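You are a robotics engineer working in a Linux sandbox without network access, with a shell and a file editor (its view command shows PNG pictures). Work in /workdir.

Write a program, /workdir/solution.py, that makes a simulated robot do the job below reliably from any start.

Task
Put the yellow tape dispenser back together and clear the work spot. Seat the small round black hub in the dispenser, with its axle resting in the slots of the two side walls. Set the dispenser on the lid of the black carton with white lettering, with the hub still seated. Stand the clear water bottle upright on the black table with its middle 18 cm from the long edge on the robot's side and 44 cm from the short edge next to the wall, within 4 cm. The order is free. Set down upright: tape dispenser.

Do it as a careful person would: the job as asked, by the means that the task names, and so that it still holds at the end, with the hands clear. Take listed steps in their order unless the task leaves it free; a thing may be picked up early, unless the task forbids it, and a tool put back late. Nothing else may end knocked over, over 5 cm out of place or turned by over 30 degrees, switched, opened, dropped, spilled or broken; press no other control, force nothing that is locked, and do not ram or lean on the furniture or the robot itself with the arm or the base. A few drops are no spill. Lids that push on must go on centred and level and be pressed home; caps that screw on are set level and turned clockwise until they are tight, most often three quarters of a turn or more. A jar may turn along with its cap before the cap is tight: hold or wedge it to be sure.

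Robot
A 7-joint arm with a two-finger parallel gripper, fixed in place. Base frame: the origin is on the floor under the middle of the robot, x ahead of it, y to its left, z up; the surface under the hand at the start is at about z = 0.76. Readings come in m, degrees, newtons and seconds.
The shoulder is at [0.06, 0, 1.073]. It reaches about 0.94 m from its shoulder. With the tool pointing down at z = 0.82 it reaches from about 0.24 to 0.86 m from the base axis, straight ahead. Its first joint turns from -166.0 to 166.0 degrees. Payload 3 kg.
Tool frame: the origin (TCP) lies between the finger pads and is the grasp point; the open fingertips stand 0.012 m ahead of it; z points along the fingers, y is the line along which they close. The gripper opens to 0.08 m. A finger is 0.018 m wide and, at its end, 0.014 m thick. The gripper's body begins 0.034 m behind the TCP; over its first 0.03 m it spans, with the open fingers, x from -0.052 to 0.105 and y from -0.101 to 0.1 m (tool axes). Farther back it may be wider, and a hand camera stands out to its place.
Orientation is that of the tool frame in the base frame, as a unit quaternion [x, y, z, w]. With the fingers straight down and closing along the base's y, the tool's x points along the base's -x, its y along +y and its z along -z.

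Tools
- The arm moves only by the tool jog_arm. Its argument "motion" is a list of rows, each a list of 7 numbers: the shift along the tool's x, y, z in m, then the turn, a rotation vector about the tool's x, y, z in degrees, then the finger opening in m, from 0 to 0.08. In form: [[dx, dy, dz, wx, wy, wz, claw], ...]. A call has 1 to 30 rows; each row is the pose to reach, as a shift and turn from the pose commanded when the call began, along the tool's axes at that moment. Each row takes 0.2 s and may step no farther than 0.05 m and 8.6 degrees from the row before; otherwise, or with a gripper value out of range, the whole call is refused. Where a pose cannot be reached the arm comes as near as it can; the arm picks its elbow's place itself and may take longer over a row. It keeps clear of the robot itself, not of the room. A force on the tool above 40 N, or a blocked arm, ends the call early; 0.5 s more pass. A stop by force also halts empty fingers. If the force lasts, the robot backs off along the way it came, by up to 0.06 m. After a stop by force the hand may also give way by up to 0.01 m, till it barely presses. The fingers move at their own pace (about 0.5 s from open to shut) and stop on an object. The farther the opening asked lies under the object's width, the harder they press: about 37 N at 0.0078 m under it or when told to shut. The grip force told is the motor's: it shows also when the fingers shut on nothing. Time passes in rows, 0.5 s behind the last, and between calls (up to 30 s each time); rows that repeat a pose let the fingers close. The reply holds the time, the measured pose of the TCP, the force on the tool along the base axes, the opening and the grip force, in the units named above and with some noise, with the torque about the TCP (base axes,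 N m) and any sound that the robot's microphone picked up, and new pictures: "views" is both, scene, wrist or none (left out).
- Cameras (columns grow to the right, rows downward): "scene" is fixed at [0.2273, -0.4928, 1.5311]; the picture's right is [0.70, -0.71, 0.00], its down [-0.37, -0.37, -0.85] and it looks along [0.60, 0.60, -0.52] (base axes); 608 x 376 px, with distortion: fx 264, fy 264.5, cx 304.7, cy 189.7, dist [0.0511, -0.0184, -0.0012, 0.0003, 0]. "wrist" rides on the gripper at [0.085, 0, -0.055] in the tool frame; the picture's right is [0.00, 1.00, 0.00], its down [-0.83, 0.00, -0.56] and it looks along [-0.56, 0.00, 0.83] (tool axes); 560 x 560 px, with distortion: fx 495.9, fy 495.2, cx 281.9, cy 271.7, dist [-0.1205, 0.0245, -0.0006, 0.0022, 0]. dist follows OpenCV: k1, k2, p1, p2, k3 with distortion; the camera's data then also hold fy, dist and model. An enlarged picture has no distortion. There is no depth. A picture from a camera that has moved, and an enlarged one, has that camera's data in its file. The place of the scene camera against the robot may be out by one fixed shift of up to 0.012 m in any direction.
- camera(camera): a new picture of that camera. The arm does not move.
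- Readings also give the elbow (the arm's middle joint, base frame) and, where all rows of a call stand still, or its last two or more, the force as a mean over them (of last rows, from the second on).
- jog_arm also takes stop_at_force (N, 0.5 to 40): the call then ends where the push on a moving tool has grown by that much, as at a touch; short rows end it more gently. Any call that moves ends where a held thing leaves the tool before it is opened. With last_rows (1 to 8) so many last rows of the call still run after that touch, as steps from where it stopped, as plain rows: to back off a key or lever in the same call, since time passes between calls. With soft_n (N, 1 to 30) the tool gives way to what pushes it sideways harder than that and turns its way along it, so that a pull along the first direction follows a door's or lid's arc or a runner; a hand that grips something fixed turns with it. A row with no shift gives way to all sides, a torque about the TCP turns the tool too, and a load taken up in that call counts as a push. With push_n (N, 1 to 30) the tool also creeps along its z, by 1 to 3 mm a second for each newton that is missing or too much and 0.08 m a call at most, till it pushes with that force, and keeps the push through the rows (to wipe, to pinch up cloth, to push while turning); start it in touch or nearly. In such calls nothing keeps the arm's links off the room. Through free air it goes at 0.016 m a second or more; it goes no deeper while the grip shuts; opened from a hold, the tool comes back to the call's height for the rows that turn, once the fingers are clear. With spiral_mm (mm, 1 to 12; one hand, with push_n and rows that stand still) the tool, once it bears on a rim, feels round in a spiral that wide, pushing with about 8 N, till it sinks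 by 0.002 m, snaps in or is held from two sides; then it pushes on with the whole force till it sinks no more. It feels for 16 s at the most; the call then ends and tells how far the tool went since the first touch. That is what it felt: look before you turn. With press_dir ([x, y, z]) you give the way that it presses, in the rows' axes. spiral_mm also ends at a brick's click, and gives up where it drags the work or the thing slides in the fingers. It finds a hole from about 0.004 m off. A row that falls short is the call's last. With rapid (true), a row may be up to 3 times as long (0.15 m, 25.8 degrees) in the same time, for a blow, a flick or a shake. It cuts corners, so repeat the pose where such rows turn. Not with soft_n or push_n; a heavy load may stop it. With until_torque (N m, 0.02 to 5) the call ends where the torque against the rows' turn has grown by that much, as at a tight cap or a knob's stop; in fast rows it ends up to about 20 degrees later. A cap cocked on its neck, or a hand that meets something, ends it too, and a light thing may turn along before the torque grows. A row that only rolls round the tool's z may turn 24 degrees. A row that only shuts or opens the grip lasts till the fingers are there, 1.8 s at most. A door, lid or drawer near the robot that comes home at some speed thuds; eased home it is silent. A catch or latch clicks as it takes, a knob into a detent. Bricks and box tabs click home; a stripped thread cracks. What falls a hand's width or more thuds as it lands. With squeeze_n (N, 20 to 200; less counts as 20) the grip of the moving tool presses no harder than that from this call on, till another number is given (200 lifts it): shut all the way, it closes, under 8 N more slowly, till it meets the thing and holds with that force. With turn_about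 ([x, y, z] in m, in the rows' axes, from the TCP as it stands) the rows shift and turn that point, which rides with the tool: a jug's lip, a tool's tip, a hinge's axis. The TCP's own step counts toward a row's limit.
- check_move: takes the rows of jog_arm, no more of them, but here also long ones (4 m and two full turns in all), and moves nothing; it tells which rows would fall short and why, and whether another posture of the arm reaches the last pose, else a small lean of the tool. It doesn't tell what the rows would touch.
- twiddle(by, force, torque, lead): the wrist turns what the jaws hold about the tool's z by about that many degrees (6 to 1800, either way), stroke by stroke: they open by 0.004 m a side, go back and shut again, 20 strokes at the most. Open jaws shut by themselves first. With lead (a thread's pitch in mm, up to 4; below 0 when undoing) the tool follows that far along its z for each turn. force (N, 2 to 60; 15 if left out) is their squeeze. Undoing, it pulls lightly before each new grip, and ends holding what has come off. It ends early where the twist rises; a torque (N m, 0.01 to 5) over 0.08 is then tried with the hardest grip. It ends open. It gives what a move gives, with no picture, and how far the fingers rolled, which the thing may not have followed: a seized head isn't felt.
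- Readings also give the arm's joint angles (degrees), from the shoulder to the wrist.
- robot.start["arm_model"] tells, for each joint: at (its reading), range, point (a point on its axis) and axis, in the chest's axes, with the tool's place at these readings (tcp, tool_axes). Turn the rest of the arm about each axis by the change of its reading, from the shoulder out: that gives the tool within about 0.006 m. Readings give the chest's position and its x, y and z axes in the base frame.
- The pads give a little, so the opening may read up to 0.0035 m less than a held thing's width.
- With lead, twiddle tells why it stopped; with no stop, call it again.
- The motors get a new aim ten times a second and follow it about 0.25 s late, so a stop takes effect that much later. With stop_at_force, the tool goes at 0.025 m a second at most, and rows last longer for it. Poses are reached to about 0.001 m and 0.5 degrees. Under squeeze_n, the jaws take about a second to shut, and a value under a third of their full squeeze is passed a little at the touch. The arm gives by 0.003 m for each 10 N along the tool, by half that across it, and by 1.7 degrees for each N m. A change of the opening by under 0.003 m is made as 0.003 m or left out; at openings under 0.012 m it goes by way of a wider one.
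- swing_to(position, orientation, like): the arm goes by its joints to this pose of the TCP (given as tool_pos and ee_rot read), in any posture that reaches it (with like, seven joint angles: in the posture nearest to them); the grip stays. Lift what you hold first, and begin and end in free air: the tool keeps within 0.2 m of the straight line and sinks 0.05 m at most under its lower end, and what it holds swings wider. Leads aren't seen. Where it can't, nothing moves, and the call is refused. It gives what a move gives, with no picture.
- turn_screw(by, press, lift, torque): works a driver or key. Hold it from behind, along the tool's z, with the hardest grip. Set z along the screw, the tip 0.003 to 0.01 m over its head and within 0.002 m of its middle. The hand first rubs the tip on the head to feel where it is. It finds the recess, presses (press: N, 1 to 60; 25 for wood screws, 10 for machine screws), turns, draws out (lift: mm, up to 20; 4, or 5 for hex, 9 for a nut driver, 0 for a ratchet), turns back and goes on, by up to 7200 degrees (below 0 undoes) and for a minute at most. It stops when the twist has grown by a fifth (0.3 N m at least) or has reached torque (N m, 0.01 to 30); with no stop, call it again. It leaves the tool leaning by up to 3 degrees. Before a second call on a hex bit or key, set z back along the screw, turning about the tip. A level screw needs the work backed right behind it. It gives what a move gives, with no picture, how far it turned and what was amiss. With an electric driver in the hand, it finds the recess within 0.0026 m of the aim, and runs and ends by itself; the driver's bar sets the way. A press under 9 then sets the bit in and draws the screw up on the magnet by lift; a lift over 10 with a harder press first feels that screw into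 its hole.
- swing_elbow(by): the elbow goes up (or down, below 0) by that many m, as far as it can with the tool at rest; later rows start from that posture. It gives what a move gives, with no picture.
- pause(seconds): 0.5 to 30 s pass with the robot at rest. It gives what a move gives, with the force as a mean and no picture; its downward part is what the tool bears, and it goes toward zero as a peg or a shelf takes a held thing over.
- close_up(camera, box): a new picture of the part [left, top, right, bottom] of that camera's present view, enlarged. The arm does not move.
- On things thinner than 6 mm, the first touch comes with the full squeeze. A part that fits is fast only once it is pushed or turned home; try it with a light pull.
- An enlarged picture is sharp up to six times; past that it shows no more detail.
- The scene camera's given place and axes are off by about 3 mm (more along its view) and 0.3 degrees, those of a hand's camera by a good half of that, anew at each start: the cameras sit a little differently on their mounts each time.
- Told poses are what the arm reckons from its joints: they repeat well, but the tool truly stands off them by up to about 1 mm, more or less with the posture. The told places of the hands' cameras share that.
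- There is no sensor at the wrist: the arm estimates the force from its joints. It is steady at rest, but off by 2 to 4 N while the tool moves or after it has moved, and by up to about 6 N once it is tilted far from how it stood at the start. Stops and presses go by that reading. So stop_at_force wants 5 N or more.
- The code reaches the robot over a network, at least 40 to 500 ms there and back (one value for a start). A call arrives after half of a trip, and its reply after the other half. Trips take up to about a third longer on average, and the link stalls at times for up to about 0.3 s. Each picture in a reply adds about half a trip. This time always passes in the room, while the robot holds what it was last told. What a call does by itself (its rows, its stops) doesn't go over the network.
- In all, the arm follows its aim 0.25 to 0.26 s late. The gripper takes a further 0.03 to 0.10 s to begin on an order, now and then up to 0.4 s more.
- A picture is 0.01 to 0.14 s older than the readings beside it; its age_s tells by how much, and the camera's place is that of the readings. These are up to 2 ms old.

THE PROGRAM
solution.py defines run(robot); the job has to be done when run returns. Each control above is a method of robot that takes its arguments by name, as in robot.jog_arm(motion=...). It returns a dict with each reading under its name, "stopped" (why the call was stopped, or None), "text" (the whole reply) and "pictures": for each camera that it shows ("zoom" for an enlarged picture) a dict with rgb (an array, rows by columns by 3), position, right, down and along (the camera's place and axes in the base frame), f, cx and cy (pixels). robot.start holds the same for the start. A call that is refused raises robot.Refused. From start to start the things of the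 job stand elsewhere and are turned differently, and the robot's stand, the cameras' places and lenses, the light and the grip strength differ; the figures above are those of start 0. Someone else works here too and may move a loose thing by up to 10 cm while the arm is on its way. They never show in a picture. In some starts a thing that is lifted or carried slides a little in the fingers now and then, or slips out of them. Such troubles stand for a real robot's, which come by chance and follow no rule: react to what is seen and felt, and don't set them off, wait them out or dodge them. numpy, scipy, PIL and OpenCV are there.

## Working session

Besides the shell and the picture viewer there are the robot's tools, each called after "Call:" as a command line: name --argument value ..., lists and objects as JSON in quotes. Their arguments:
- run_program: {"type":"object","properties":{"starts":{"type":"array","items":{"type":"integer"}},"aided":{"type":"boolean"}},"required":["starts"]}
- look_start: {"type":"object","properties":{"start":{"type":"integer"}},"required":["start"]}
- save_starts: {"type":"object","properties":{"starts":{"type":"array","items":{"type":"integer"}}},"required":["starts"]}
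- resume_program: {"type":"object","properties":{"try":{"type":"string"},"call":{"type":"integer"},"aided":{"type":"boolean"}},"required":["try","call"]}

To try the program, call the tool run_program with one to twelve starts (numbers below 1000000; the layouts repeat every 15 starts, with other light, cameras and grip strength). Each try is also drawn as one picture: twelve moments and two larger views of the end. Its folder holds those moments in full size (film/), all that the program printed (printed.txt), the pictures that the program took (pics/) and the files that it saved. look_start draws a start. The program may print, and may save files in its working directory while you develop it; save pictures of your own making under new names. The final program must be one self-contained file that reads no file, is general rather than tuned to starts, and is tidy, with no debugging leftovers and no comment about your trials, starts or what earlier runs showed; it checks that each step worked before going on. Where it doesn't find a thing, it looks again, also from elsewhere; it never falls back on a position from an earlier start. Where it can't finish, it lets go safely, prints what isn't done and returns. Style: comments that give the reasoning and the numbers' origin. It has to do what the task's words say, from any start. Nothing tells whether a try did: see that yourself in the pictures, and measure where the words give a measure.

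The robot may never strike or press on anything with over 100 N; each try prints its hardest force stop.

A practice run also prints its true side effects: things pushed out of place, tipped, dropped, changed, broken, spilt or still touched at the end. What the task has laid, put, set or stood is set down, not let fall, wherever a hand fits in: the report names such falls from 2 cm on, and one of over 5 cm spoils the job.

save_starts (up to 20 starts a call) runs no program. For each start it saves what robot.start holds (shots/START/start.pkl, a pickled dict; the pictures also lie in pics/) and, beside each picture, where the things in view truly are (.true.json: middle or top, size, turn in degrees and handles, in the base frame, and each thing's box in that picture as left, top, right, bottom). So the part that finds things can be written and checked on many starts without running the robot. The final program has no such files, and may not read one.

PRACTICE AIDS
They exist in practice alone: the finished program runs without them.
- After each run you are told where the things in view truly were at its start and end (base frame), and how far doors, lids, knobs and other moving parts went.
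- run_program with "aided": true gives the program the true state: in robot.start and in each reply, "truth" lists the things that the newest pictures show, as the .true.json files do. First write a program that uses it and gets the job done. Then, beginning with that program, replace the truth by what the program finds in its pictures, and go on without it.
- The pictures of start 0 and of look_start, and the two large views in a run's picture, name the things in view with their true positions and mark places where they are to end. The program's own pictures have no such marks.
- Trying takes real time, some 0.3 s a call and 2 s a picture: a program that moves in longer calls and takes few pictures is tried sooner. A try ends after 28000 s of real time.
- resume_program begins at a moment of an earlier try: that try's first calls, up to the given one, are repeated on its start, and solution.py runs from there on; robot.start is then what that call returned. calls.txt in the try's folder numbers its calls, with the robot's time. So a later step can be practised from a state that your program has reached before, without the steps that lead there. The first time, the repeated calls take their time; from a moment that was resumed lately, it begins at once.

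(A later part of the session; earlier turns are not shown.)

```bash
cd /workdir; cat src/40_job.py
```

```text
# ---------------------------------------------------------------- grips and carries

def width_grip(lean, roll=0):
    """The tool in the dispenser's frame, across both walls, the camera over the hub's end. The sides
    taper, so the pads bear with their lowest corners. Those have to lie over the centre of weight, 12 mm
    ahead of the middle, and low, so that the dispenser may slide without being lost. The table holds
    the lowest grips that leave the hand about 3 mm from a seated hub and from the cutter (felt out)."""
    leans, along, up = np.transpose([(-30, 14, 63), (-20, 16, 63), (0, 19, 52), (12, 11.5, 51), (16, 8.3, 51),
                                     (20, 5, 53), (24, 3.5, 58), (28, 3, 64)])
    at = MM * np.array([np.interp(lean, leans, along), 0, np.interp(lean, leans, up)])
    return Pose(at, turn(X, roll) @ turn(Y, lean) @ axes_from(-Z, -X))


def wall_grip(side, lean, camera):
    """The tool in the dispenser's frame, pinching one wall of the empty well, with the camera over
    the hub's end (-1) or over the cutter (1), which it clears only when it leans back."""
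    return Pose(MM * np.array([4, 22 * side, 70]), turn(Y, lean) @ axes_from(-Z, camera * X))


# The hub is taken across its diameter, 58 degrees off its axle: steep enough to clear the table
# when it lies, and upright enough to clear the walls when it is seated. This is the hub in the tool.
HUB_IN_HAND = Pose(6 * MM * Z, axes_from(turn(Y, 180 - 58) @ Z, Y))
# One that lies level is so low that the hand clears the table only at 45 degrees, and 8 mm farther up the rim.
LEVEL_HUB_IN_HAND = Pose(MM * np.array([-4, 0, 12.5]), axes_from(turn(Y, 180 - 45) @ Z, Y))


def insertion(dispenser, side, held):
    """The tool pose that puts the held hub on its seat, with the hand on that side of the dispenser."""
    axle = side * dispenser.y
    seated = Pose(dispenser(Dispenser.SEAT), axes_from(axle, np.cross(axle, Z)))
    return seated @ Pose(held.at, axes_from(held.z, Y)).inverse()


def cap_grip(lean):
    """The tool in the bottle's frame, across the cap and a little low on it."""
    return Pose(-2 * MM * Z, turn(Y, lean) @ axes_from(-Z, X))


def backed(tool, distance):
    return tool.shifted(-distance * tool.z)


# Balls (x, y, z, radius) round the things, with room for them to sag or slide a little in the fingers.
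BALLS = {"hub": MM * np.array([(0, 0, 0, 44)]),
         "dispenser": MM * np.array([(u, 0, 42, 62) for u in (-60, -20, 20, 60)]),
         "bottle": MM * np.array([(0, 0, z, 45) for z in (-198, -152, -107, -62)])}
LID_LIFT = 0.04     # how high the dispenser passes over the lid's edge


def carry_paths(start, goal, height):
    """Ways for a thing from above start to above goal at this height: straight or bowed, turning the
    short or the long way round, the plainest first. A tilt at either end fades along the way."""
    first, last = (Rotation.from_matrix(turn(Z, -bearing(pose.x)) @ pose.axes).as_rotvec() for pose in (start, goal))
    short = (bearing(goal.x) - bearing(start.x) + 180) % 360 - 180
    way = (goal.at - start.at) * [1, 1, 0]
    aside = np.cross(Z, unit(way))
    for bow in (0, 0.07, -0.07, 0.14, -0.14):
        for yaw in (short, short - np.copysign(360, short)):
            shares = np.linspace(0, 1, 2 + int(max(np.linalg.norm(way) / 0.05, abs(yaw) / 12)))
            yield [Pose(np.r_[start.at[:2], height] + share * way + bow * np.sin(np.pi * share) * aside,
                        turn(Z, bearing(start.x) + share * yaw)
                        @ Rotation.from_rotvec(first + share * (last - first)).as_matrix()) for share in shares]


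def margin_on(lid, dispenser):
    """How far the dispenser's foot stays inside the lid's edges."""
    return (Lid.HALF - np.abs(lid.local(dispenser(Dispenser.FOOT))[:, :2])).min()


def refit(model, picture, pose):
    """The pose made exact in a close picture; None if the thing is no longer about there."""
    found, share, _ = fit(model, pose, [picture], slack(xy=4 * MM, z=0.3 * MM, yaw=2), (8, 5, 3, 2, 1))
    return found if share > 0.55 and found.near(pose, 0.012, 5) else None


def refit_dispenser(picture, pose):
    """From just above, its ends are out of view, so its place along its length stays as it was."""
    found = refit(Dispenser, picture, pose)
    return found and found.shifted((pose.at - found.at) @ found.x * found.x)


def refit_hub(picture, pose):
    hide_dispenser(picture)
    return match_hub(picture, [pose], shifts_within(18, 18, 0), slack(xy=3 * MM, z=MM, tilt=2, yaw=2), 0.65)


# ---------------------------------------------------------------- the job

class Job:
    def __init__(self, robot):
        self.room = Room()
        self.arm = Arm(robot, self.room)
        self.overview = []
        self.edge = self.bottle_goal = self.lid = self.places_on_lid = self.bare = None
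        self.dispenser = self.hub = self.bottle = None      # as last seen
        self.wall_end = None        # the table's end at the wall, along the near edge
        self.hub_taken = False
        self.held = None            # what the hand holds: its name and its pose in the tool
        self.way_back = None        # the tool's poses from where that was taken
        self.regrips = 0            # how often a sliding load has been put back for a new grip
        self.fallen = set()         # things that have slipped out and not been set down since

    # ------------------------------------------------------------ looking

    def sweep(self, tilt, spot=lambda pictures: None, turned=0):
        """Pictures from high up, round the robot, until spot finds something in them."""
        azimuths = np.arange(-70, 71, 35) + turned
        pictures = []
        for azimuth in azimuths if self.arm.joints[0] < 0 else azimuths[::-1]:
            eye = np.r_[SHOULDER[:2], 1.43] + 0.29 * heading(azimuth)
            self.arm.travel(view_of(eye, azimuth, tilt, 0))
            pictures.append(self.arm.look())
            found = spot(pictures[-1:])
            if found is not None:
                return found
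        self.overview = pictures if tilt < 30 else self.overview

    def search(self, what, spot, tilts=(22, 45)):
        """Looks all round, then again from in between."""
        for turned in (0, -17):
            for tilt in tilts:
                found = self.sweep(tilt, spot, turned)
                if found is not None:
                    return found
        raise Setback(f"{what} is not to be seen")

    def survey(self):
        """Finds the table's edges, the wall, the bucket and the carton, and roughly the loose things."""
        for turned in (0, -17):
            self.sweep(22, turned=turned)
            self.edge = spot_near_edge(self.overview)
            end = self.edge and spot_wall_end(self.overview, self.edge)
            if end:
                break
        else:
            raise Setback("the table's edges are not to be seen")
        side = np.sign(end)
        self.room.put("wall", self.edge @ Pose([0, end + side * 1.05, 3]), half=(9, 1))
        bucket = spot_bucket(self.overview)
        if bucket is not None:
            self.room.put("bucket", Pose(np.r_[bucket[:2], BUCKET_RIM + 0.015]), radius=BUCKET_RADIUS + 0.005)
            self.room.put("knob", Pose(np.r_[bucket[:2], BUCKET_TOP]), radius=0.03)
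        # The bucket hides most of the short edge, so its corner is measured from above.
        corner = self.arm.view(self.edge([0, end - side * 0.06, 0]), 0.65, bearing(side * self.edge.y), 15)
        self.wall_end = spot_wall_end([corner], self.edge) or end
        self.bottle_goal = self.edge([BOTTLE_GOAL[0], self.wall_end - side * BOTTLE_GOAL[1], 0])
        self.bare = bare_ground(self.overview)
        self.keep("dispenser", spot_dispenser(self.overview, [Pose(TABLE_Z * Z)]))
        self.keep("bottle", spot_bottle(self.overview))
        self.find_lid()

    def keep(self, name, pose):
        """Notes where a thing is, and puts a block round it for the arm to keep clear of."""
        setattr(self, name, pose)
        if pose is None:
            return None
        if name == "dispenser":
            self.room.put(name, Pose(pose(0.055 * Z) + 0.055 * Z, turn(Z, bearing(pose.x))), half=(0.106, 0.041))
        elif name == "hub":
            self.room.put(name, Pose(pose.at + Hub.RADIUS * Z), radius=0.04)
        else:
            foot = pose(-Bottle.TO_FOOT * Z)
            top = np.r_[(pose.at + foot)[:2] / 2, max(pose.at[2] + 0.008, foot[2] + Bottle.RADIUS)]
            self.room.put(name, Pose(top, turn(Z, bearing(pose.z))),
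                          half=(np.linalg.norm((pose.at - foot)[:2]) / 2, 0), radius=Bottle.RADIUS)
        return pose

    def find_lid(self):
        lid = self.lid
        for _ in range(2):
            rough = lid or self.search("the carton", spot_lid, (45, 22))
            self.room.put("carton", rough, half=Lid.HALF)
            lid = spot_lid([self.arm.view(rough.at, 0.45, tilt=45)])
            if lid:
                self.lid = lid
                self.room.put("carton", lid, half=Lid.HALF)
                self.places_on_lid = self.rate_places_on_lid()
                return lid
        raise Setback("the carton's lid is not recognised")

    def on_table(self, points, margin):
        across, along, _ = self.edge.local(points).T
        return ((across > margin) & (across < TABLE_WIDTH - margin)
                & ((self.wall_end - along) * np.sign(self.wall_end) > margin))

    def surface_under(self, point):
        over_lid = (np.abs(self.lid.local(point)[:2]) < Lid.HALF).all() and point[2] > self.lid.at[2] - 0.02
        return self.lid.at[2] if over_lid else TABLE_Z

    def find(self, name, spot, view):
        """Looks closely where the thing was, or else all round, until a view aimed at it shows it."""
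        for _ in range(4):
            rough = self.keep(name, getattr(self, name) or self.search(f"the {name}", spot))
            found = self.keep(name, spot([view(rough)]))
            if found and np.linalg.norm(found.at - rough.at) < 0.05:
                return found
        raise Setback(f"the {name} is not recognised")

    def find_dispenser(self):
        """Seen in part, a standing dispenser can pass for a toppled one, so that is tried last,
        and only once something has gone wrong."""
        standing = [Pose(TABLE_Z * Z), Pose(self.lid.at[2] * Z)]
        toppled = [standing[0] @ tipped(side, Dispenser.TOPPLED) for side in (1, -1) if self.arm.setbacks]

        def spot(pictures):
            pose = spot_dispenser(pictures, standing) or spot_dispenser(pictures, toppled)
            if pose and self.on_table(pose.at, 0):
                sole = pose(Dispenser.FOOT)[:, 2].min()
                return pose if abs(self.surface_under(pose.at + Z) - sole) < 0.01 else None

        return self.find("dispenser", spot, lambda pose: self.arm.view(pose(Dispenser.MIDDLE), 0.36, tilt=30))

    def find_bottle(self):
        def view(pose):
            band = pose(-Bottle.TO_BAND * Z)
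            return self.arm.view(pose.at, 0.33) if pose.z[2] > 0.5 else self.arm.view(band, 0.45, tilt=10)

        return self.find("bottle", spot_bottle, view)

    def find_hub(self):
        """Looks closely where the hub was, then at the dark discs on the table. One that has been
        dropped may stand on its rim, and then shows its circles only to a slanting view."""
        def places():
            if self.hub is not None:
                yield np.r_[self.hub.at[:2], TABLE_Z + Hub.LYING_HEIGHT], int(self.hub_taken)
            for turned, roundness in [(None, 0), (0, 1), (-17, 0)][self.hub_taken:]:
                if turned is not None:
                    self.sweep(22, turned=turned)
                discs = dark_discs(self.overview, SHOULDER + 0.3 * self.edge.x, 0.85, roundness)
                discs = discs[self.on_table(discs, 0.02) & (np.linalg.norm(discs - SHOULDER, axis=1) < 0.97)]
                yield from product(discs[:3 + roundness], [roundness])

        def sightings(place, roundness):
            picture = self.arm.view(place, 0.3, tilt=15)
            discs = dark_discs([picture], place, 0.2, roundness)[:3]
            yield from (spot_lying_hub(picture, disc) for disc in discs)
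            for disc, azimuth in product(discs[:1] if self.hub_taken else (), (0, 60, -60)):
                picture = self.arm.view(disc, 0.28, bearing(disc - SHOULDER) + azimuth, 50)
                yield spot_standing_hub(picture, disc) or spot_lying_hub(picture, disc)

        for place, roundness in places():
            for hub in filter(None, sightings(place, roundness)):
                return self.keep("hub", hub)
        raise Setback("the hub is not to be seen")

    def calibrate(self):
        """The camera sits a few millimetres off its told place, more than the hub's play in the
        fingers or in the slots. Seen from four sides, the hub's sharp circles tell by how much."""
        hub = self.find_hub()
        outward = bearing(hub.at - SHOULDER)
        pictures = [self.arm.view(hub.at, distance, outward + azimuth, tilt)
                    for azimuth, tilt, distance in ((-60, 35, 0.2), (20, 10, 0.18), (100, 35, 0.24), (175, 20, 0.18))]
        singles = [spot_lying_hub(picture, hub.at) for picture in pictures]
        if not all(singles):
            raise Setback("the hub is no longer where it was")
        # The single fits differ by the mount's error; solving for it first brings all circles within reach.
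        rows = np.vstack([np.c_[np.eye(3), -picture.tool.axes] for picture in pictures])
        first = np.linalg.lstsq(np.vstack([rows, 0.1 * np.eye(6)[3:]]),
                                np.r_[np.ravel([single.at for single in singles]), np.zeros(3)], rcond=None)[0]
        for picture in pictures:
            picture.correct(np.r_[first[3:], 0, 0, 0])
        guess = Pose(np.r_[first[:2], TABLE_Z + Hub.LYING_HEIGHT], singles[0].axes)
        hub, share, mount = fit(RINGED_FACE, guess, pictures, slack(xy=5 * MM, z=0.05 * MM, tilt=3),
                                (2, 1.5, 1.5, 1, 1, 0.6, 0.6), slack(3 * MM, 3 * MM, 0.2, 0.2))
        mount[:3] += first[3:]
        if share < 0.7 or np.linalg.norm(mount[:3]) > 9 * MM:
            raise Setback("the views of the hub don't agree")
        self.arm.mount_error = self.arm.mount_error + mount
        self.keep("hub", hub)

    def views_over_walls(self):
        """Up to four tool poses, well apart, that show a seated hub's face over a wall; the squarest and
        roomiest first. From more than 50 degrees aside, the hub's height could not be told."""
        rated, views = [], []
        for side, aside, tilt, distance in product((0, 180), range(-50, 51, 10), (50, 62, 72), (0.3, 0.24)):
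            tool = view_of(self.dispenser(Dispenser.SEAT), bearing(self.dispenser.y) + side + aside, tilt, distance)
            joints, cost = self.room.reach(tool)
            gap = 0 if joints is None else self.room.clearance(joints)[0]
            if gap > 0.02 and tool.at[2] > TABLE_Z + 0.2:
< truncated lines 281-477 >
...nser")
        arc = arcs[np.argmin(costs)]
        lying = self.approach("dispenser", lambda pose: pose @ arc[0], partial(refit, Dispenser))
        self.arm.clasp(20, 0.017, 0.036)
        self.arm.jog([lying @ tool for tool in arc])
        self.release()
        self.keep("dispenser", lying @ back_up)

    def rate_places_on_lid(self):
        """Poses for the dispenser on the lid with the grip that reaches them, the safest first. The
        carton bridges two pails, so the load stays within 55 mm of its middle across them. Where the
        lid is at the end of the arm's reach, the foot's near edge lands first, or the hand leans farther,
        which costs depth of grip."""
        outward = heading(bearing(self.lid.at - SHOULDER))
        grips = [width_grip(lean) for lean in (16, 20, 24, 28)]
        places = []
        for x, y, yaw in product(MM * np.arange(-90, 91, 10), MM * np.arange(-55, 56, 11), range(0, 360, 15)):
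            flat = self.lid @ Pose([x, y, 0], turn(Z, yaw))
            margin = margin_on(self.lid, flat)
            for tip in (0, 4, 8, 12) if margin > 0.009 and flat.x @ outward < -0.4 else ():
                pose = flat @ tipped(-np.sign(flat.y @ outward), tip)
                places += [(60 * max(0.035 - margin, 0) + 15 * abs(y) + tip / 12 + 220 * grip.at[2], pose, grip)
                           for grip in grips if within_span(pose.shifted(LID_LIFT * Z) @ grip)]
        rated = []
        for cost, pose, grip in sorted(places, key=lambda place: place[0]):
            if not rated or cost < min(rated)[0] + 0.3:
                cost += self.room.reach(pose.shifted(LID_LIFT * Z) @ grip, ["dispenser"])[1]
                rated.append((cost, len(rated), pose, grip))
        return [(pose, grip) for cost, _, pose, grip in sorted(rated)[:4] if np.isfinite(cost)]

    def plan_to_lid(self, start):
        for goal, grip in self.places_on_lid:
            if self.room.reach(start @ grip, ["dispenser"])[1] < 3:
                path = self.plan_carry("dispenser", start, goal, grip, [LID_LIFT])
                if path:
                    return grip, path, goal

    def bring_to_lid(self, grip, path, goal):
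        self.approach("dispenser", lambda pose: pose @ grip, refit_dispenser)
        self.arm.clasp(200, 0.060, 0.072)
        self.carry("dispenser", grip, path, goal)

    # ------------------------------------------------------------ the hub

    def hub_grip(self, skip):
        """The best grip on the hub from either face, as the hub's pose, turned to suit, and its pose in
        the tool; None if the hand has no room. The fingers have to enter the blocks named in skip."""
        def cost(tool):
            # Both fingers clear the table best when they close along a level line.
            return (8 * abs(tool.y[2]) + 3 * tool.z[2]
                    + self.room.reach(tool, skip)[1] + self.room.reach(backed(tool, 0.09))[1])

        turned = [self.hub @ Pose(np.zeros(3), turn(X, face) @ turn(Z, a))
                  for face, a in product((0, 180), range(0, 360, 10))]
        for held in (HUB_IN_HAND, LEVEL_HUB_IN_HAND):
            tools = [hub @ held.inverse() for hub in turned]
            costs = [cost(tool) if tool.z[2] < -0.3 else np.inf for tool in tools]
            if np.isfinite(min(costs)):
                return turned[np.argmin(costs)], held
        return None

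    def take_hub(self, hub, held):
        self.hub = hub
        hub = self.approach("hub", lambda pose: pose @ held.inverse(), refit_hub)
        self.arm.clasp(25, 0.070, 0.0775)
        self.hub_taken = True
        self.lift("hub", hub, 0.08)

    def hub_in_hand(self, picture):
        """The hub's pose in the tool's frame. Between flat pads it can slide, and turn about their normal."""
        _, last = self.held
        guesses = [picture.tool @ Pose(last.at, turn(Y, a) @ last.axes) for a in range(-20, 21, 5)]
        shifts = shifts_within(21, 0, 21) @ picture.tool.axes.T
        hub = match_hub(picture, guesses, shifts, slack(5 * MM, 5 * MM, 4, 4), 0.65)
        if hub is None:
            raise Setback("the hub is not seen in the fingers as it should be")
        self.held = "hub", picture.tool.inverse() @ hub
        return self.held[1]

    def aim_at_slots(self, side):
        """Measures the dispenser and the held hub in the posture of the insertion itself, so that
        the errors of arm and camera drop out. Gives the tool's pose with the hub on its seat."""
        pictures = []
        for shift in (0.13 * Z + 0.12 * side * self.dispenser.y, 0.085 * Z):
            tool = insertion(self.dispenser, side, self.held[1]).shifted(shift)
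            self.arm.glide(tool) if self.arm.tool.near(tool, 0.2, 15) else self.arm.travel(tool)
            picture = self.arm.look()
            held = self.hub_in_hand(picture)
            picture.paint(picture.hidden, (picture.tool @ held)(Hub.BODY))
            pictures.append(picture)
            if not self.keep("dispenser", refit(Dispenser, picture, self.dispenser)):
                raise Setback("the dispenser is no longer where it was")
        dispenser, _, _ = fit(Dispenser, self.dispenser, pictures, slack(xy=3 * MM, z=MM, yaw=1), (2, 1, 1))
        # Across the walls is the line of sight; by touch, the gap's middle lies 1.1 mm farther than it looks.
        return insertion(dispenser, side, held).shifted(-1.1 * MM * side * dispenser.y)

    def seat_hub(self):
        """The held hub has 1.3 mm of play across the walls and 2 mm along them. If it lands on a wall,
        14 mm or more above its seat, it is lifted and tried that much aside. Within 11.5 mm, the axle is
        inside the slots. Where the hub sits out of place along its axle, a slanting finger meets a wall
        sooner; the walls then guide it the rest of the way, and it is taken and set down once more."""
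        side, _ = self.insertion_side(self.dispenser, self.held[1])
        for spread in (MM, 2 * MM):
            seated = self.aim_at_slots(side)
            out = abs(self.held[1].at @ self.held[1].z - HUB_IN_HAND.at @ HUB_IN_HAND.z)
            height = 0.056      # with the drum just above the walls
            for along, across in ((0, 0), (0, 1.3), (0, -1.3), (2, 0), (-2, 0)):
                aim = seated.shifted(spread * (along * self.dispenser.x + across * self.dispenser.y))
                self.arm.settle(aim.shifted(height * Z))
                self.arm.feel(aim.shifted(-4 * MM * Z), 7, near=max(9 * MM, 2 * out))
                stop = self.arm.tool.at[2] - seated.at[2]
                if stop < max(11.5 * MM, 2 * out):
                    self.hub = self.arm.tool @ self.held[1]
                    self.release()
                    if stop > 15 * MM:
                        self.fallen.add("hub")
                    return
                height = max(stop + 6 * MM, 0.024)
                self.arm.glide(aim.shifted(height * Z), step=0.01)
            self.arm.glide(seated.shifted(0.085 * Z), step=0.015)
        raise Setback("the hub does not go down into the slots")

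    # ------------------------------------------------------------ the bottle

    def plan_to_stand(self):
        """Start, grip, path and goal for the bottle, which may be left at any turn. A lying one is taken
        from above too. As its cap rises, it swings down between the pads until their friction holds it, about
        24 degrees short of upright, so it is planned as hanging like that from the start."""
        def ranked(at, turns, grip):
            poses = [Pose(at, axes) for axes in turns]
            costs = [max(self.room.reach(tool, ["bottle"])[1] for tool in (pose @ grip, backed(pose @ grip, 0.09)))
                     for pose in poses]
            return [(costs[k], poses[k]) for k in np.argsort(costs)[:5] if np.isfinite(costs[k])]

        upright = [turn(Z, yaw) for yaw in range(0, 360, 15)]
        hanging = [turn(Z, bearing(self.bottle.z)) @ turn(Y, 24) @ turn(Z, yaw) for yaw in (0, 180)]
        plans = []
        for lean in (-35, -20, -10, 0, 10, 20, 35):
            grip = cap_grip(lean)
            pairs = product(ranked(self.bottle.at, upright if self.bottle.z[2] > 0.5 else hanging, grip),
                            ranked(self.bottle_goal + Bottle.TO_FOOT * Z, upright, grip))
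            plans += [(a + b + angle(start.x, goal.x) / 200 + abs(lean) / 60, start, grip, goal)
                      for (a, start), (b, goal) in pairs]
        for _, start, grip, goal in sorted(plans, key=lambda plan: plan[0])[:25]:
            path = self.plan_carry("bottle", start, goal, grip, [0.035])
            if path:
                return start, grip, path, goal
        raise Setback("no way is found to carry the bottle")

    def move_bottle(self):
        """Carries it by the cap, which is stiff, and from which it hangs upright by itself."""
        start, grip, path, goal = self.plan_to_stand()
        self.approach("bottle", lambda pose: Pose(pose.at, start.axes) @ grip, partial(refit, Bottle))
        self.arm.clasp(20, 0.026, 0.035)
        self.carry("bottle", grip, path, goal)

    # ------------------------------------------------------------ the whole

    def prepare(self):
        if self.lid is None or self.bottle_goal is None:
            self.survey()
        self.calibrate()
        return True

    def work_on_dispenser(self):
        """Looks how dispenser and hub stand and does the next thing that is missing; True once nothing is."""
        dispenser = self.find_dispenser()
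        if dispenser.z[2] < 0.5:
            self.right_dispenser()
            return False
        inside = self.find_hub_in_dispenser() if self.hub_taken else None
        if not inside or np.linalg.norm(inside.at - Dispenser.SEAT) > 6 * MM or "hub" in self.fallen:
            self.work_on_hub(inside)
            return False
        on_lid = dispenser.at[2] > TABLE_Z + 0.01
        if on_lid and margin_on(self.lid, dispenser) > 0 and "dispenser" not in self.fallen:
            return True
        if not on_lid:
            self.find_lid()
        plan = self.plan_to_lid(dispenser)
        if plan:
            self.bring_to_lid(*plan)
        elif on_lid and margin_on(self.lid, dispenser) > -0.02:
            return True     # it stands firm, and the hand can't get at it to do better
        else:
            self.bring_to_work_spot(empty=False)
        return False

    def work_on_hub(self, inside):
        """Seats the hub, or first moves a dispenser that stands too far out or in the hand's way."""
        if not inside:
            self.find_hub()
        grip = self.hub_grip(["hub", "dispenser"] if inside else ["hub"])
        if grip is None and np.linalg.norm(self.hub.at - self.dispenser.at) > 0.25:
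            raise Setback("the hand has no room to take the hub")
        if grip and (inside or self.is_workable(self.dispenser)):
            self.take_hub(*grip)
            self.seat_hub()
        else:
            self.bring_to_work_spot(empty=not inside)

    def work_on_bottle(self):
        """The same for the bottle; half of the 4 cm allowed is left for the error of the table's edges."""
        bottle = self.find_bottle()
        off = np.linalg.norm((bottle.at - self.bottle_goal)[:2])
        if bottle.z[2] > 0.5 and off < 0.02 and "bottle" not in self.fallen:
            return True
        self.move_bottle()
        return False

    def recover(self):
        """Frees the hand. What it has lost is taken to lie under it, until a look tells more."""
        if self.held is None:
            if self.arm.opening == 0 or self.room.clearance(self.arm.joints)[0] < 0.015:
                self.release()
            return
        lost = self.arm.load_width is None
        self.arm.rest() if lost else self.put_back()
        name, in_tool = self.held
        self.keep(name, self.landed(name, self.arm.tool @ in_tool))
        self.release()
        if lost:
            self.fallen.add(name)

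    def put_back(self):
        """What is held goes back the way it came or, if that has failed too, is lowered where it is.
        The hub is too light to be felt landing, so on the table it is set down by sight."""
        name, in_tool = self.held
        if not self.way_back:
            goal = self.landed(name, self.arm.tool @ in_tool) @ in_tool.inverse()
            return self.arm.feel(goal, 6, near=0.01) if name == "hub" else self.lower(goal)
        (origin, *path), self.way_back = self.way_back, None
        if path:
            self.convey(path[np.argmin([np.linalg.norm(pose.at - self.arm.tool.at) for pose in path])::-1])
        elif name == "hub":     # it has come by the joints, and may hang between the walls
            self.arm.glide(self.arm.tool.shifted(0.06 * Z), step=0.015)
            self.arm.travel(origin.shifted(0.08 * Z))
            if self.hub.at[2] < TABLE_Z + 0.05:
                self.hub_in_hand(self.arm.look())
                return self.put_back()
        return self.lower(origin)

    def landed(self, name, pose):
        """The pose of a thing after it has sunk straight down onto the table or the lid."""
        body = {"hub": Hub.BODY, "dispenser": Dispenser.FOOT,
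                "bottle": Bottle.RADIUS * ring(8) - Bottle.TO_FOOT * Z}[name]
        return pose.shifted((self.surface_under(pose.at) - pose(body)[:, 2].min()) * Z)

    def persist(self, work, attempts):
        """Calls work until it tells that all is done. After a setback the hand is freed first.
        The same setback four times in a row is taken to mean that the work can't be done."""
        troubles = []
        for attempt in range(attempts + 2):
            try:
                if troubles:
                    self.recover()
                if attempt >= attempts or len(troubles) >= 4 and len(set(troubles[-4:])) == 1:
                    break
                if work():
                    return True
                troubles = []
            except Setback as setback:
                print("Setback:", setback)
                self.arm.setbacks += 1
                troubles.append(str(setback))
        return False

    def run(self):
        """The bottle comes last, since the elbow passes low over its goal on the way to the carton.
        It starts next to the carton, so after any trouble with it both are looked at once more."""
        dispenser_done = bottle_done = False
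        for _ in range(2 if self.persist(self.prepare, 5) else 0):
            dispenser_done = self.persist(self.work_on_dispenser, 14)
            setbacks = self.arm.setbacks
            bottle_done = self.persist(self.work_on_bottle, 8)
            if self.arm.setbacks == setbacks:
                break
        if not dispenser_done:
            print("Not done: the dispenser does not stand on the lid with its hub seated.")
        if not bottle_done:
            print("Not done: the bottle does not stand at its place.")


def run(robot):
    Job(robot).run()
```

```bash
cd /workdir; sed -n 278,480p src/40_job.py
```

```text
            joints, cost = self.room.reach(tool)
            gap = 0 if joints is None else self.room.clearance(joints)[0]
            if gap > 0.02 and tool.at[2] > TABLE_Z + 0.2:
                rated.append((cost + (aside / 40) ** 2 + tilt / 12 - 15 * distance - 10 * min(gap, 0.1), tool))
        for _, tool in sorted(rated, key=lambda pair: pair[0]):
            if not any(tool.near(view, 0.07, 180) for view in views):
                views.append(tool)
        return views[:4]

    def find_hub_in_dispenser(self):
        """The hub's pose in the dispenser's frame, or None."""
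        for tool in self.views_over_walls():
            self.arm.travel(tool)
            picture = self.arm.look()
            dispenser, share, _ = fit(Dispenser, self.dispenser, [picture], slack(xy=0.01, z=MM, yaw=5), (6, 4, 2, 1))
            if share < 0.5:
                raise Setback("the dispenser is no longer where it was")
            hub = spot_hub_in(picture, dispenser)
            if hub:
                self.hub = hub
                self.room.blocks.pop("hub", None)
                return dispenser.inverse() @ hub
        return None

    # ------------------------------------------------------------ taking and setting down

    def approach(self, name, grip, refit, opening=OPEN):
        """Brings the open hand to the grip on a thing, measuring its pose again on the way in.
        grip gives the tool's pose for the thing's, refit the thing's pose in a picture, or None."""
        pose = getattr(self, name)
        self.arm.spread(opening)
        self.arm.travel(backed(grip(pose), 0.09))
        for distance in (0.09, 0.045):
            self.arm.glide(backed(grip(pose), distance))
            pose = refit(self.arm.look(), pose)
            if pose is None:
                raise Setback(f"the {name} is no longer where it was")
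        self.arm.settle(backed(grip(pose), 0.04))
        if self.arm.feel(grip(pose), 10, near=4 * MM) and not self.arm.tool.near(grip(pose), 4 * MM, 3):
            raise Setback(f"the fingers touched something on their way to the {name}")
        return pose

    def lift(self, name, pose, height):
        """Lifts the thing that the fingers have closed on. From now on it goes with the arm."""
        in_tool = self.arm.tool.inverse() @ pose
        self.held, self.way_back = (name, in_tool), [self.arm.tool]
        self.arm.load = np.c_[in_tool(BALLS[name][:, :3]), BALLS[name][:, 3]]
        self.room.blocks.pop(name, None)
        self.arm.glide(self.arm.tool.shifted(height * Z), step=0.012)

    def plan_carry(self, name, start, goal, grip, lifts):
        """The first path, as poses of the tool, that the arm can follow in one posture with itself and
        the thing clear of the room; None if there is none. To keep the way short, the dispenser's climb is spread,
        if it can be, over the stretch that stays 10 cm off everything: so far a loose thing may have been moved."""
        joints, _ = self.room.reach(start @ grip, [name])
        if joints is None:
            return None
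        climb = max(goal.at[2] - start.at[2], 0)
        for path in (path for lift in lifts for path in carry_paths(start, goal, start.at[2] + climb + lift)):
            centres = np.array([pose(BALLS[name][:, :3]) for pose in path])
            high, low = ((self.room.distance(centres - below * Z, [name, "table"]) - BALLS[name][:, 3]).min(1)
                         for below in (0, climb))
            if high.min() < min(0, high[0], high[-1]):
                continue
            for stretch in sorted({np.argmin(low > 0.1) if name == "dispenser" else 0, 0}, reverse=True):
                belows = np.r_[np.linspace(climb, 0, stretch), np.zeros(len(path))]
                tools = [pose.shifted(-below * Z) @ grip for pose, below in zip(path, belows)]
                tools[:1] = between(start @ grip, tools[0], 0.06, 10)
                if self.room.follow([*tools, goal @ grip], [name], joints) < 6:
                    return tools
        return None

    def sunk(self):
        """How far the load has slid down in the fingers: the dispenser narrows by 0.32 mm for each mm."""
        return max(self.arm.load_width - self.arm.gap, 0) / 0.32

    def convey(self, path):
        """Goes along the path in short legs, higher by as much as the load has sunk, and feels after
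        each how it sits. If it slides while the start is still nearer than the end, a new grip is safer;
        where new grips have not helped, it goes on as long as a good part of the pads still bears."""
        for first in range(0, len(path), 2):
            if self.way_back:
                if self.sunk() > (8 if self.regrips < 3 else 20) * MM and first < len(path) / 2:
                    self.regrips += 1
                    raise Setback(f"the {self.held[0]} slides in the fingers")
                self.way_back += path[first:first + 2]
            self.arm.glide(*(pose.shifted(self.sunk() * Z) for pose in path[first:first + 2]))

    def carry(self, name, grip, path, goal):
        self.lift(name, self.arm.tool @ grip.inverse(), 0.03)
        self.convey(path)
        if not self.lower(goal @ grip):
            raise Setback(f"the {name} did not come to rest at the height where it should")
        self.release()
        self.keep(name, goal)

    def lower(self, tool):
        """Lowers what is held; tells whether its weight was taken over about at this pose. The dispenser
        weighs 10 N; for the light things the force is the least that the arm tells from its own noise."""
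        tool = tool.shifted(self.sunk() * Z)
        self.arm.glide(tool.shifted(min(0.03, self.arm.tool.at[2] - tool.at[2]) * Z))
        self.arm.rest()
        touched = self.arm.feel(tool.shifted(-0.015 * Z), 14 if self.held[0] == "dispenser" else 6, near=0.021)
        return touched and self.arm.tool.at[2] < tool.at[2] + 0.025

    def release(self):
        """Opens by degrees, so that a thing that stands on an edge settles gently, and backs away. Empty
        fingers may have shut inside the dispenser's well and would wedge there, so they open only afterward."""
        if self.held:
            self.fallen.discard(self.held[0])
        self.held = None
        empty = self.arm.gap < 8 * MM       # as far as they can open in the well
        self.arm.spread(0 if empty else min(self.arm.gap + 0.024, OPEN))
        self.arm.glide(backed(self.arm.tool, 0.03), step=0.008)
        self.arm.glide(backed(self.arm.tool, 0.05))
        if empty:
            self.arm.spread(OPEN)

    # ------------------------------------------------------------ the dispenser

    def insertion_side(self, dispenser, held=HUB_IN_HAND):
        """The side from which the hub is best put in, and the cost of that."""
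        return min((max(self.room.reach(insertion(dispenser, side, held).shifted(shift), ["dispenser", "hub"])[1]
                        for shift in (0 * Z, 0.08 * Z, 0.13 * Z + 0.12 * side * dispenser.y)), side)
                   for side in (1, -1))[::-1]

    def is_workable(self, dispenser):
        """Whether the hub can be put in here with ease, and the whole then be carried to the lid."""
        return (dispenser.at[2] < TABLE_Z + 0.01 and self.insertion_side(dispenser)[1] < 2.5
                and self.plan_to_lid(dispenser) is not None)

    def work_spots(self):
        """Other bare places at middle reach for the dispenser, its cutter toward the robot; the best first."""
        spots = []
        for radius, azimuth, yaw in product(np.arange(0.48, 0.69, 0.04), range(-90, 91, 4), (0, -20, 20)):
            pose = Pose(np.r_[SHOULDER[:2], TABLE_Z] + radius * heading(azimuth), turn(Z, azimuth + 180 + yaw))
            spine = pose(np.outer((-0.065, -0.02, 0.02, 0.065), X))
            bare = map_coordinates(self.bare, (spine - GROUND[0, 0]).T[:2] / CELL, order=1).min()
            room = self.room.distance(spine + 0.02 * Z, ["dispenser", "table"]).min()
            way = np.linalg.norm(pose.at - self.dispenser.at)
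            if self.on_table(spine, 0.08).all() and room > 0.11 and bare > 0.02 and way > 0.03:
                spots.append((60 * max(0.075 - bare, 0) + 10 * max(0.17 - room, 0) + 8 * abs(radius - 0.6)
                              + abs(yaw) / 60 + way, pose))
        return [pose for _, pose in sorted(spots, key=lambda pair: pair[0])]

    def dispenser_grips(self, empty):
        """Ways to take the dispenser, the easiest first, as (grip, wall side, tipping angle).
        Where it stands too far out for the hand to come down square on it, a slanting pinch on the
        near wall still reaches; the dispenser then tips toward the robot to meet the pads."""
        ways = [(abs(lean) / 40 + abs(roll) / 6, width_grip(lean, roll), 0, 0)
                for lean, roll in product((-28, -20, -10, 0, 12, 20, 26), (-4, 0, 4)) if empty or lean > 0]
        ways += [(1.5 + tip / 12 + abs(lean) / 25, wall_grip(side, lean, camera), side, tip)
                 for side, tip, lean, camera in product((1, -1), range(0, 36, 5), range(-38, 23, 12), (-1, 1))
                 if empty and (camera < 0 or lean < -20)]
        costs = [cost + max(self.room.reach(pose, ["dispenser"])[1] for pose in (tool, tool.shifted(0.07 * Z)))
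                 for cost, *way in ways for tool in [self.dispenser @ self.entry(*way)]]
        return [ways[k][1:] for k in np.argsort(costs)[:8] if np.isfinite(costs[k])]

    @staticmethod
    def entry(grip, side, tip):
        """The tool in the frame of the standing dispenser as the fingers begin to close. For a pinch it
        stands outward of the wall, so that the inner finger has room in the well."""
        if not side:
            return grip
        slant = turn(X, -side * tip)
        return Pose(grip.at + MM * np.array([0, -7 * side, 7]) + slant @ (MM * np.array([0, 14 * side, -4])),
                    slant @ grip.axes)

    def plan_to_work_spot(self, empty):
        grips = self.dispenser_grips(empty)
        for goal in filter(self.is_workable, self.work_spots()[:60]):
            for grip, side, tip in grips:
                path = self.plan_carry("dispenser", self.dispenser @ tipped(side, tip), goal, grip, (0.05, 0.09))
                if path:
                    return grip, side, tip, path, goal
        raise Setback("no way is found to bring the dispenser within easy reach")

    def bring_to_work_spot(self, empty):
        grip, side, tip, path, goal = self.plan_to_work_spot(empty)
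        opening = 0.045 if side else OPEN
        start = self.approach("dispenser", lambda pose: pose @ self.entry(grip, side, tip), refit_dispenser, opening)
        if side:
            poses = between(self.arm.tool, start @ tipped(side, tip) @ grip, 4 * MM, 5)
            self.arm.jog(poses, np.linspace(opening, 0.017, len(poses)), squeeze_n=200)
        self.arm.clasp(200, *((0.010, 0.021) if side else (0.060, 0.072)))
        self.carry("dispenser", grip, path, goal)

    def right_dispenser(self):
        """Rolls a toppled dispenser back onto its foot. The cutter's head is drawn along its arc and turns
        between the pads, while the hand keeps leaning away from the body."""
        side = -np.sign(self.dispenser.y[2])
        back_up = tipped(side, Dispenser.TOPPLED).inverse()
        cutter = MM * np.array([90, -8 * side, 100])
        heads = [tipped(side, tip)(cutter) for tip in np.linspace(Dispenser.TOPPLED, 0, 25)]
        arcs = [[back_up @ Pose(head, turn(X, -side * lean) @ axes_from(-Z, camera * side * Y)) for head in heads]
                for lean, camera in ((30, -1), (20, -1), (40, -1), (20, 1))]
        costs = [max(self.room.reach(self.dispenser @ tool, ["dispenser"])[1] for tool in arc[::6]) for arc in arcs]
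        spine = (self.dispenser @ back_up)(BALLS["dispenser"][:, :3])
        if np.isinf(min(costs)) or self.room.distance(spine, ["dispenser", "hub", "table"]).min() < 0.045:
            raise Setback("there is no room to right the dispenser")
        arc = arcs[np.argmin(costs)]
        lying = self.approach("dispenser", lambda pose: pose @ arc[0], partial(refit, Dispenser))
        self.arm.clasp(20, 0.017, 0.036)
```

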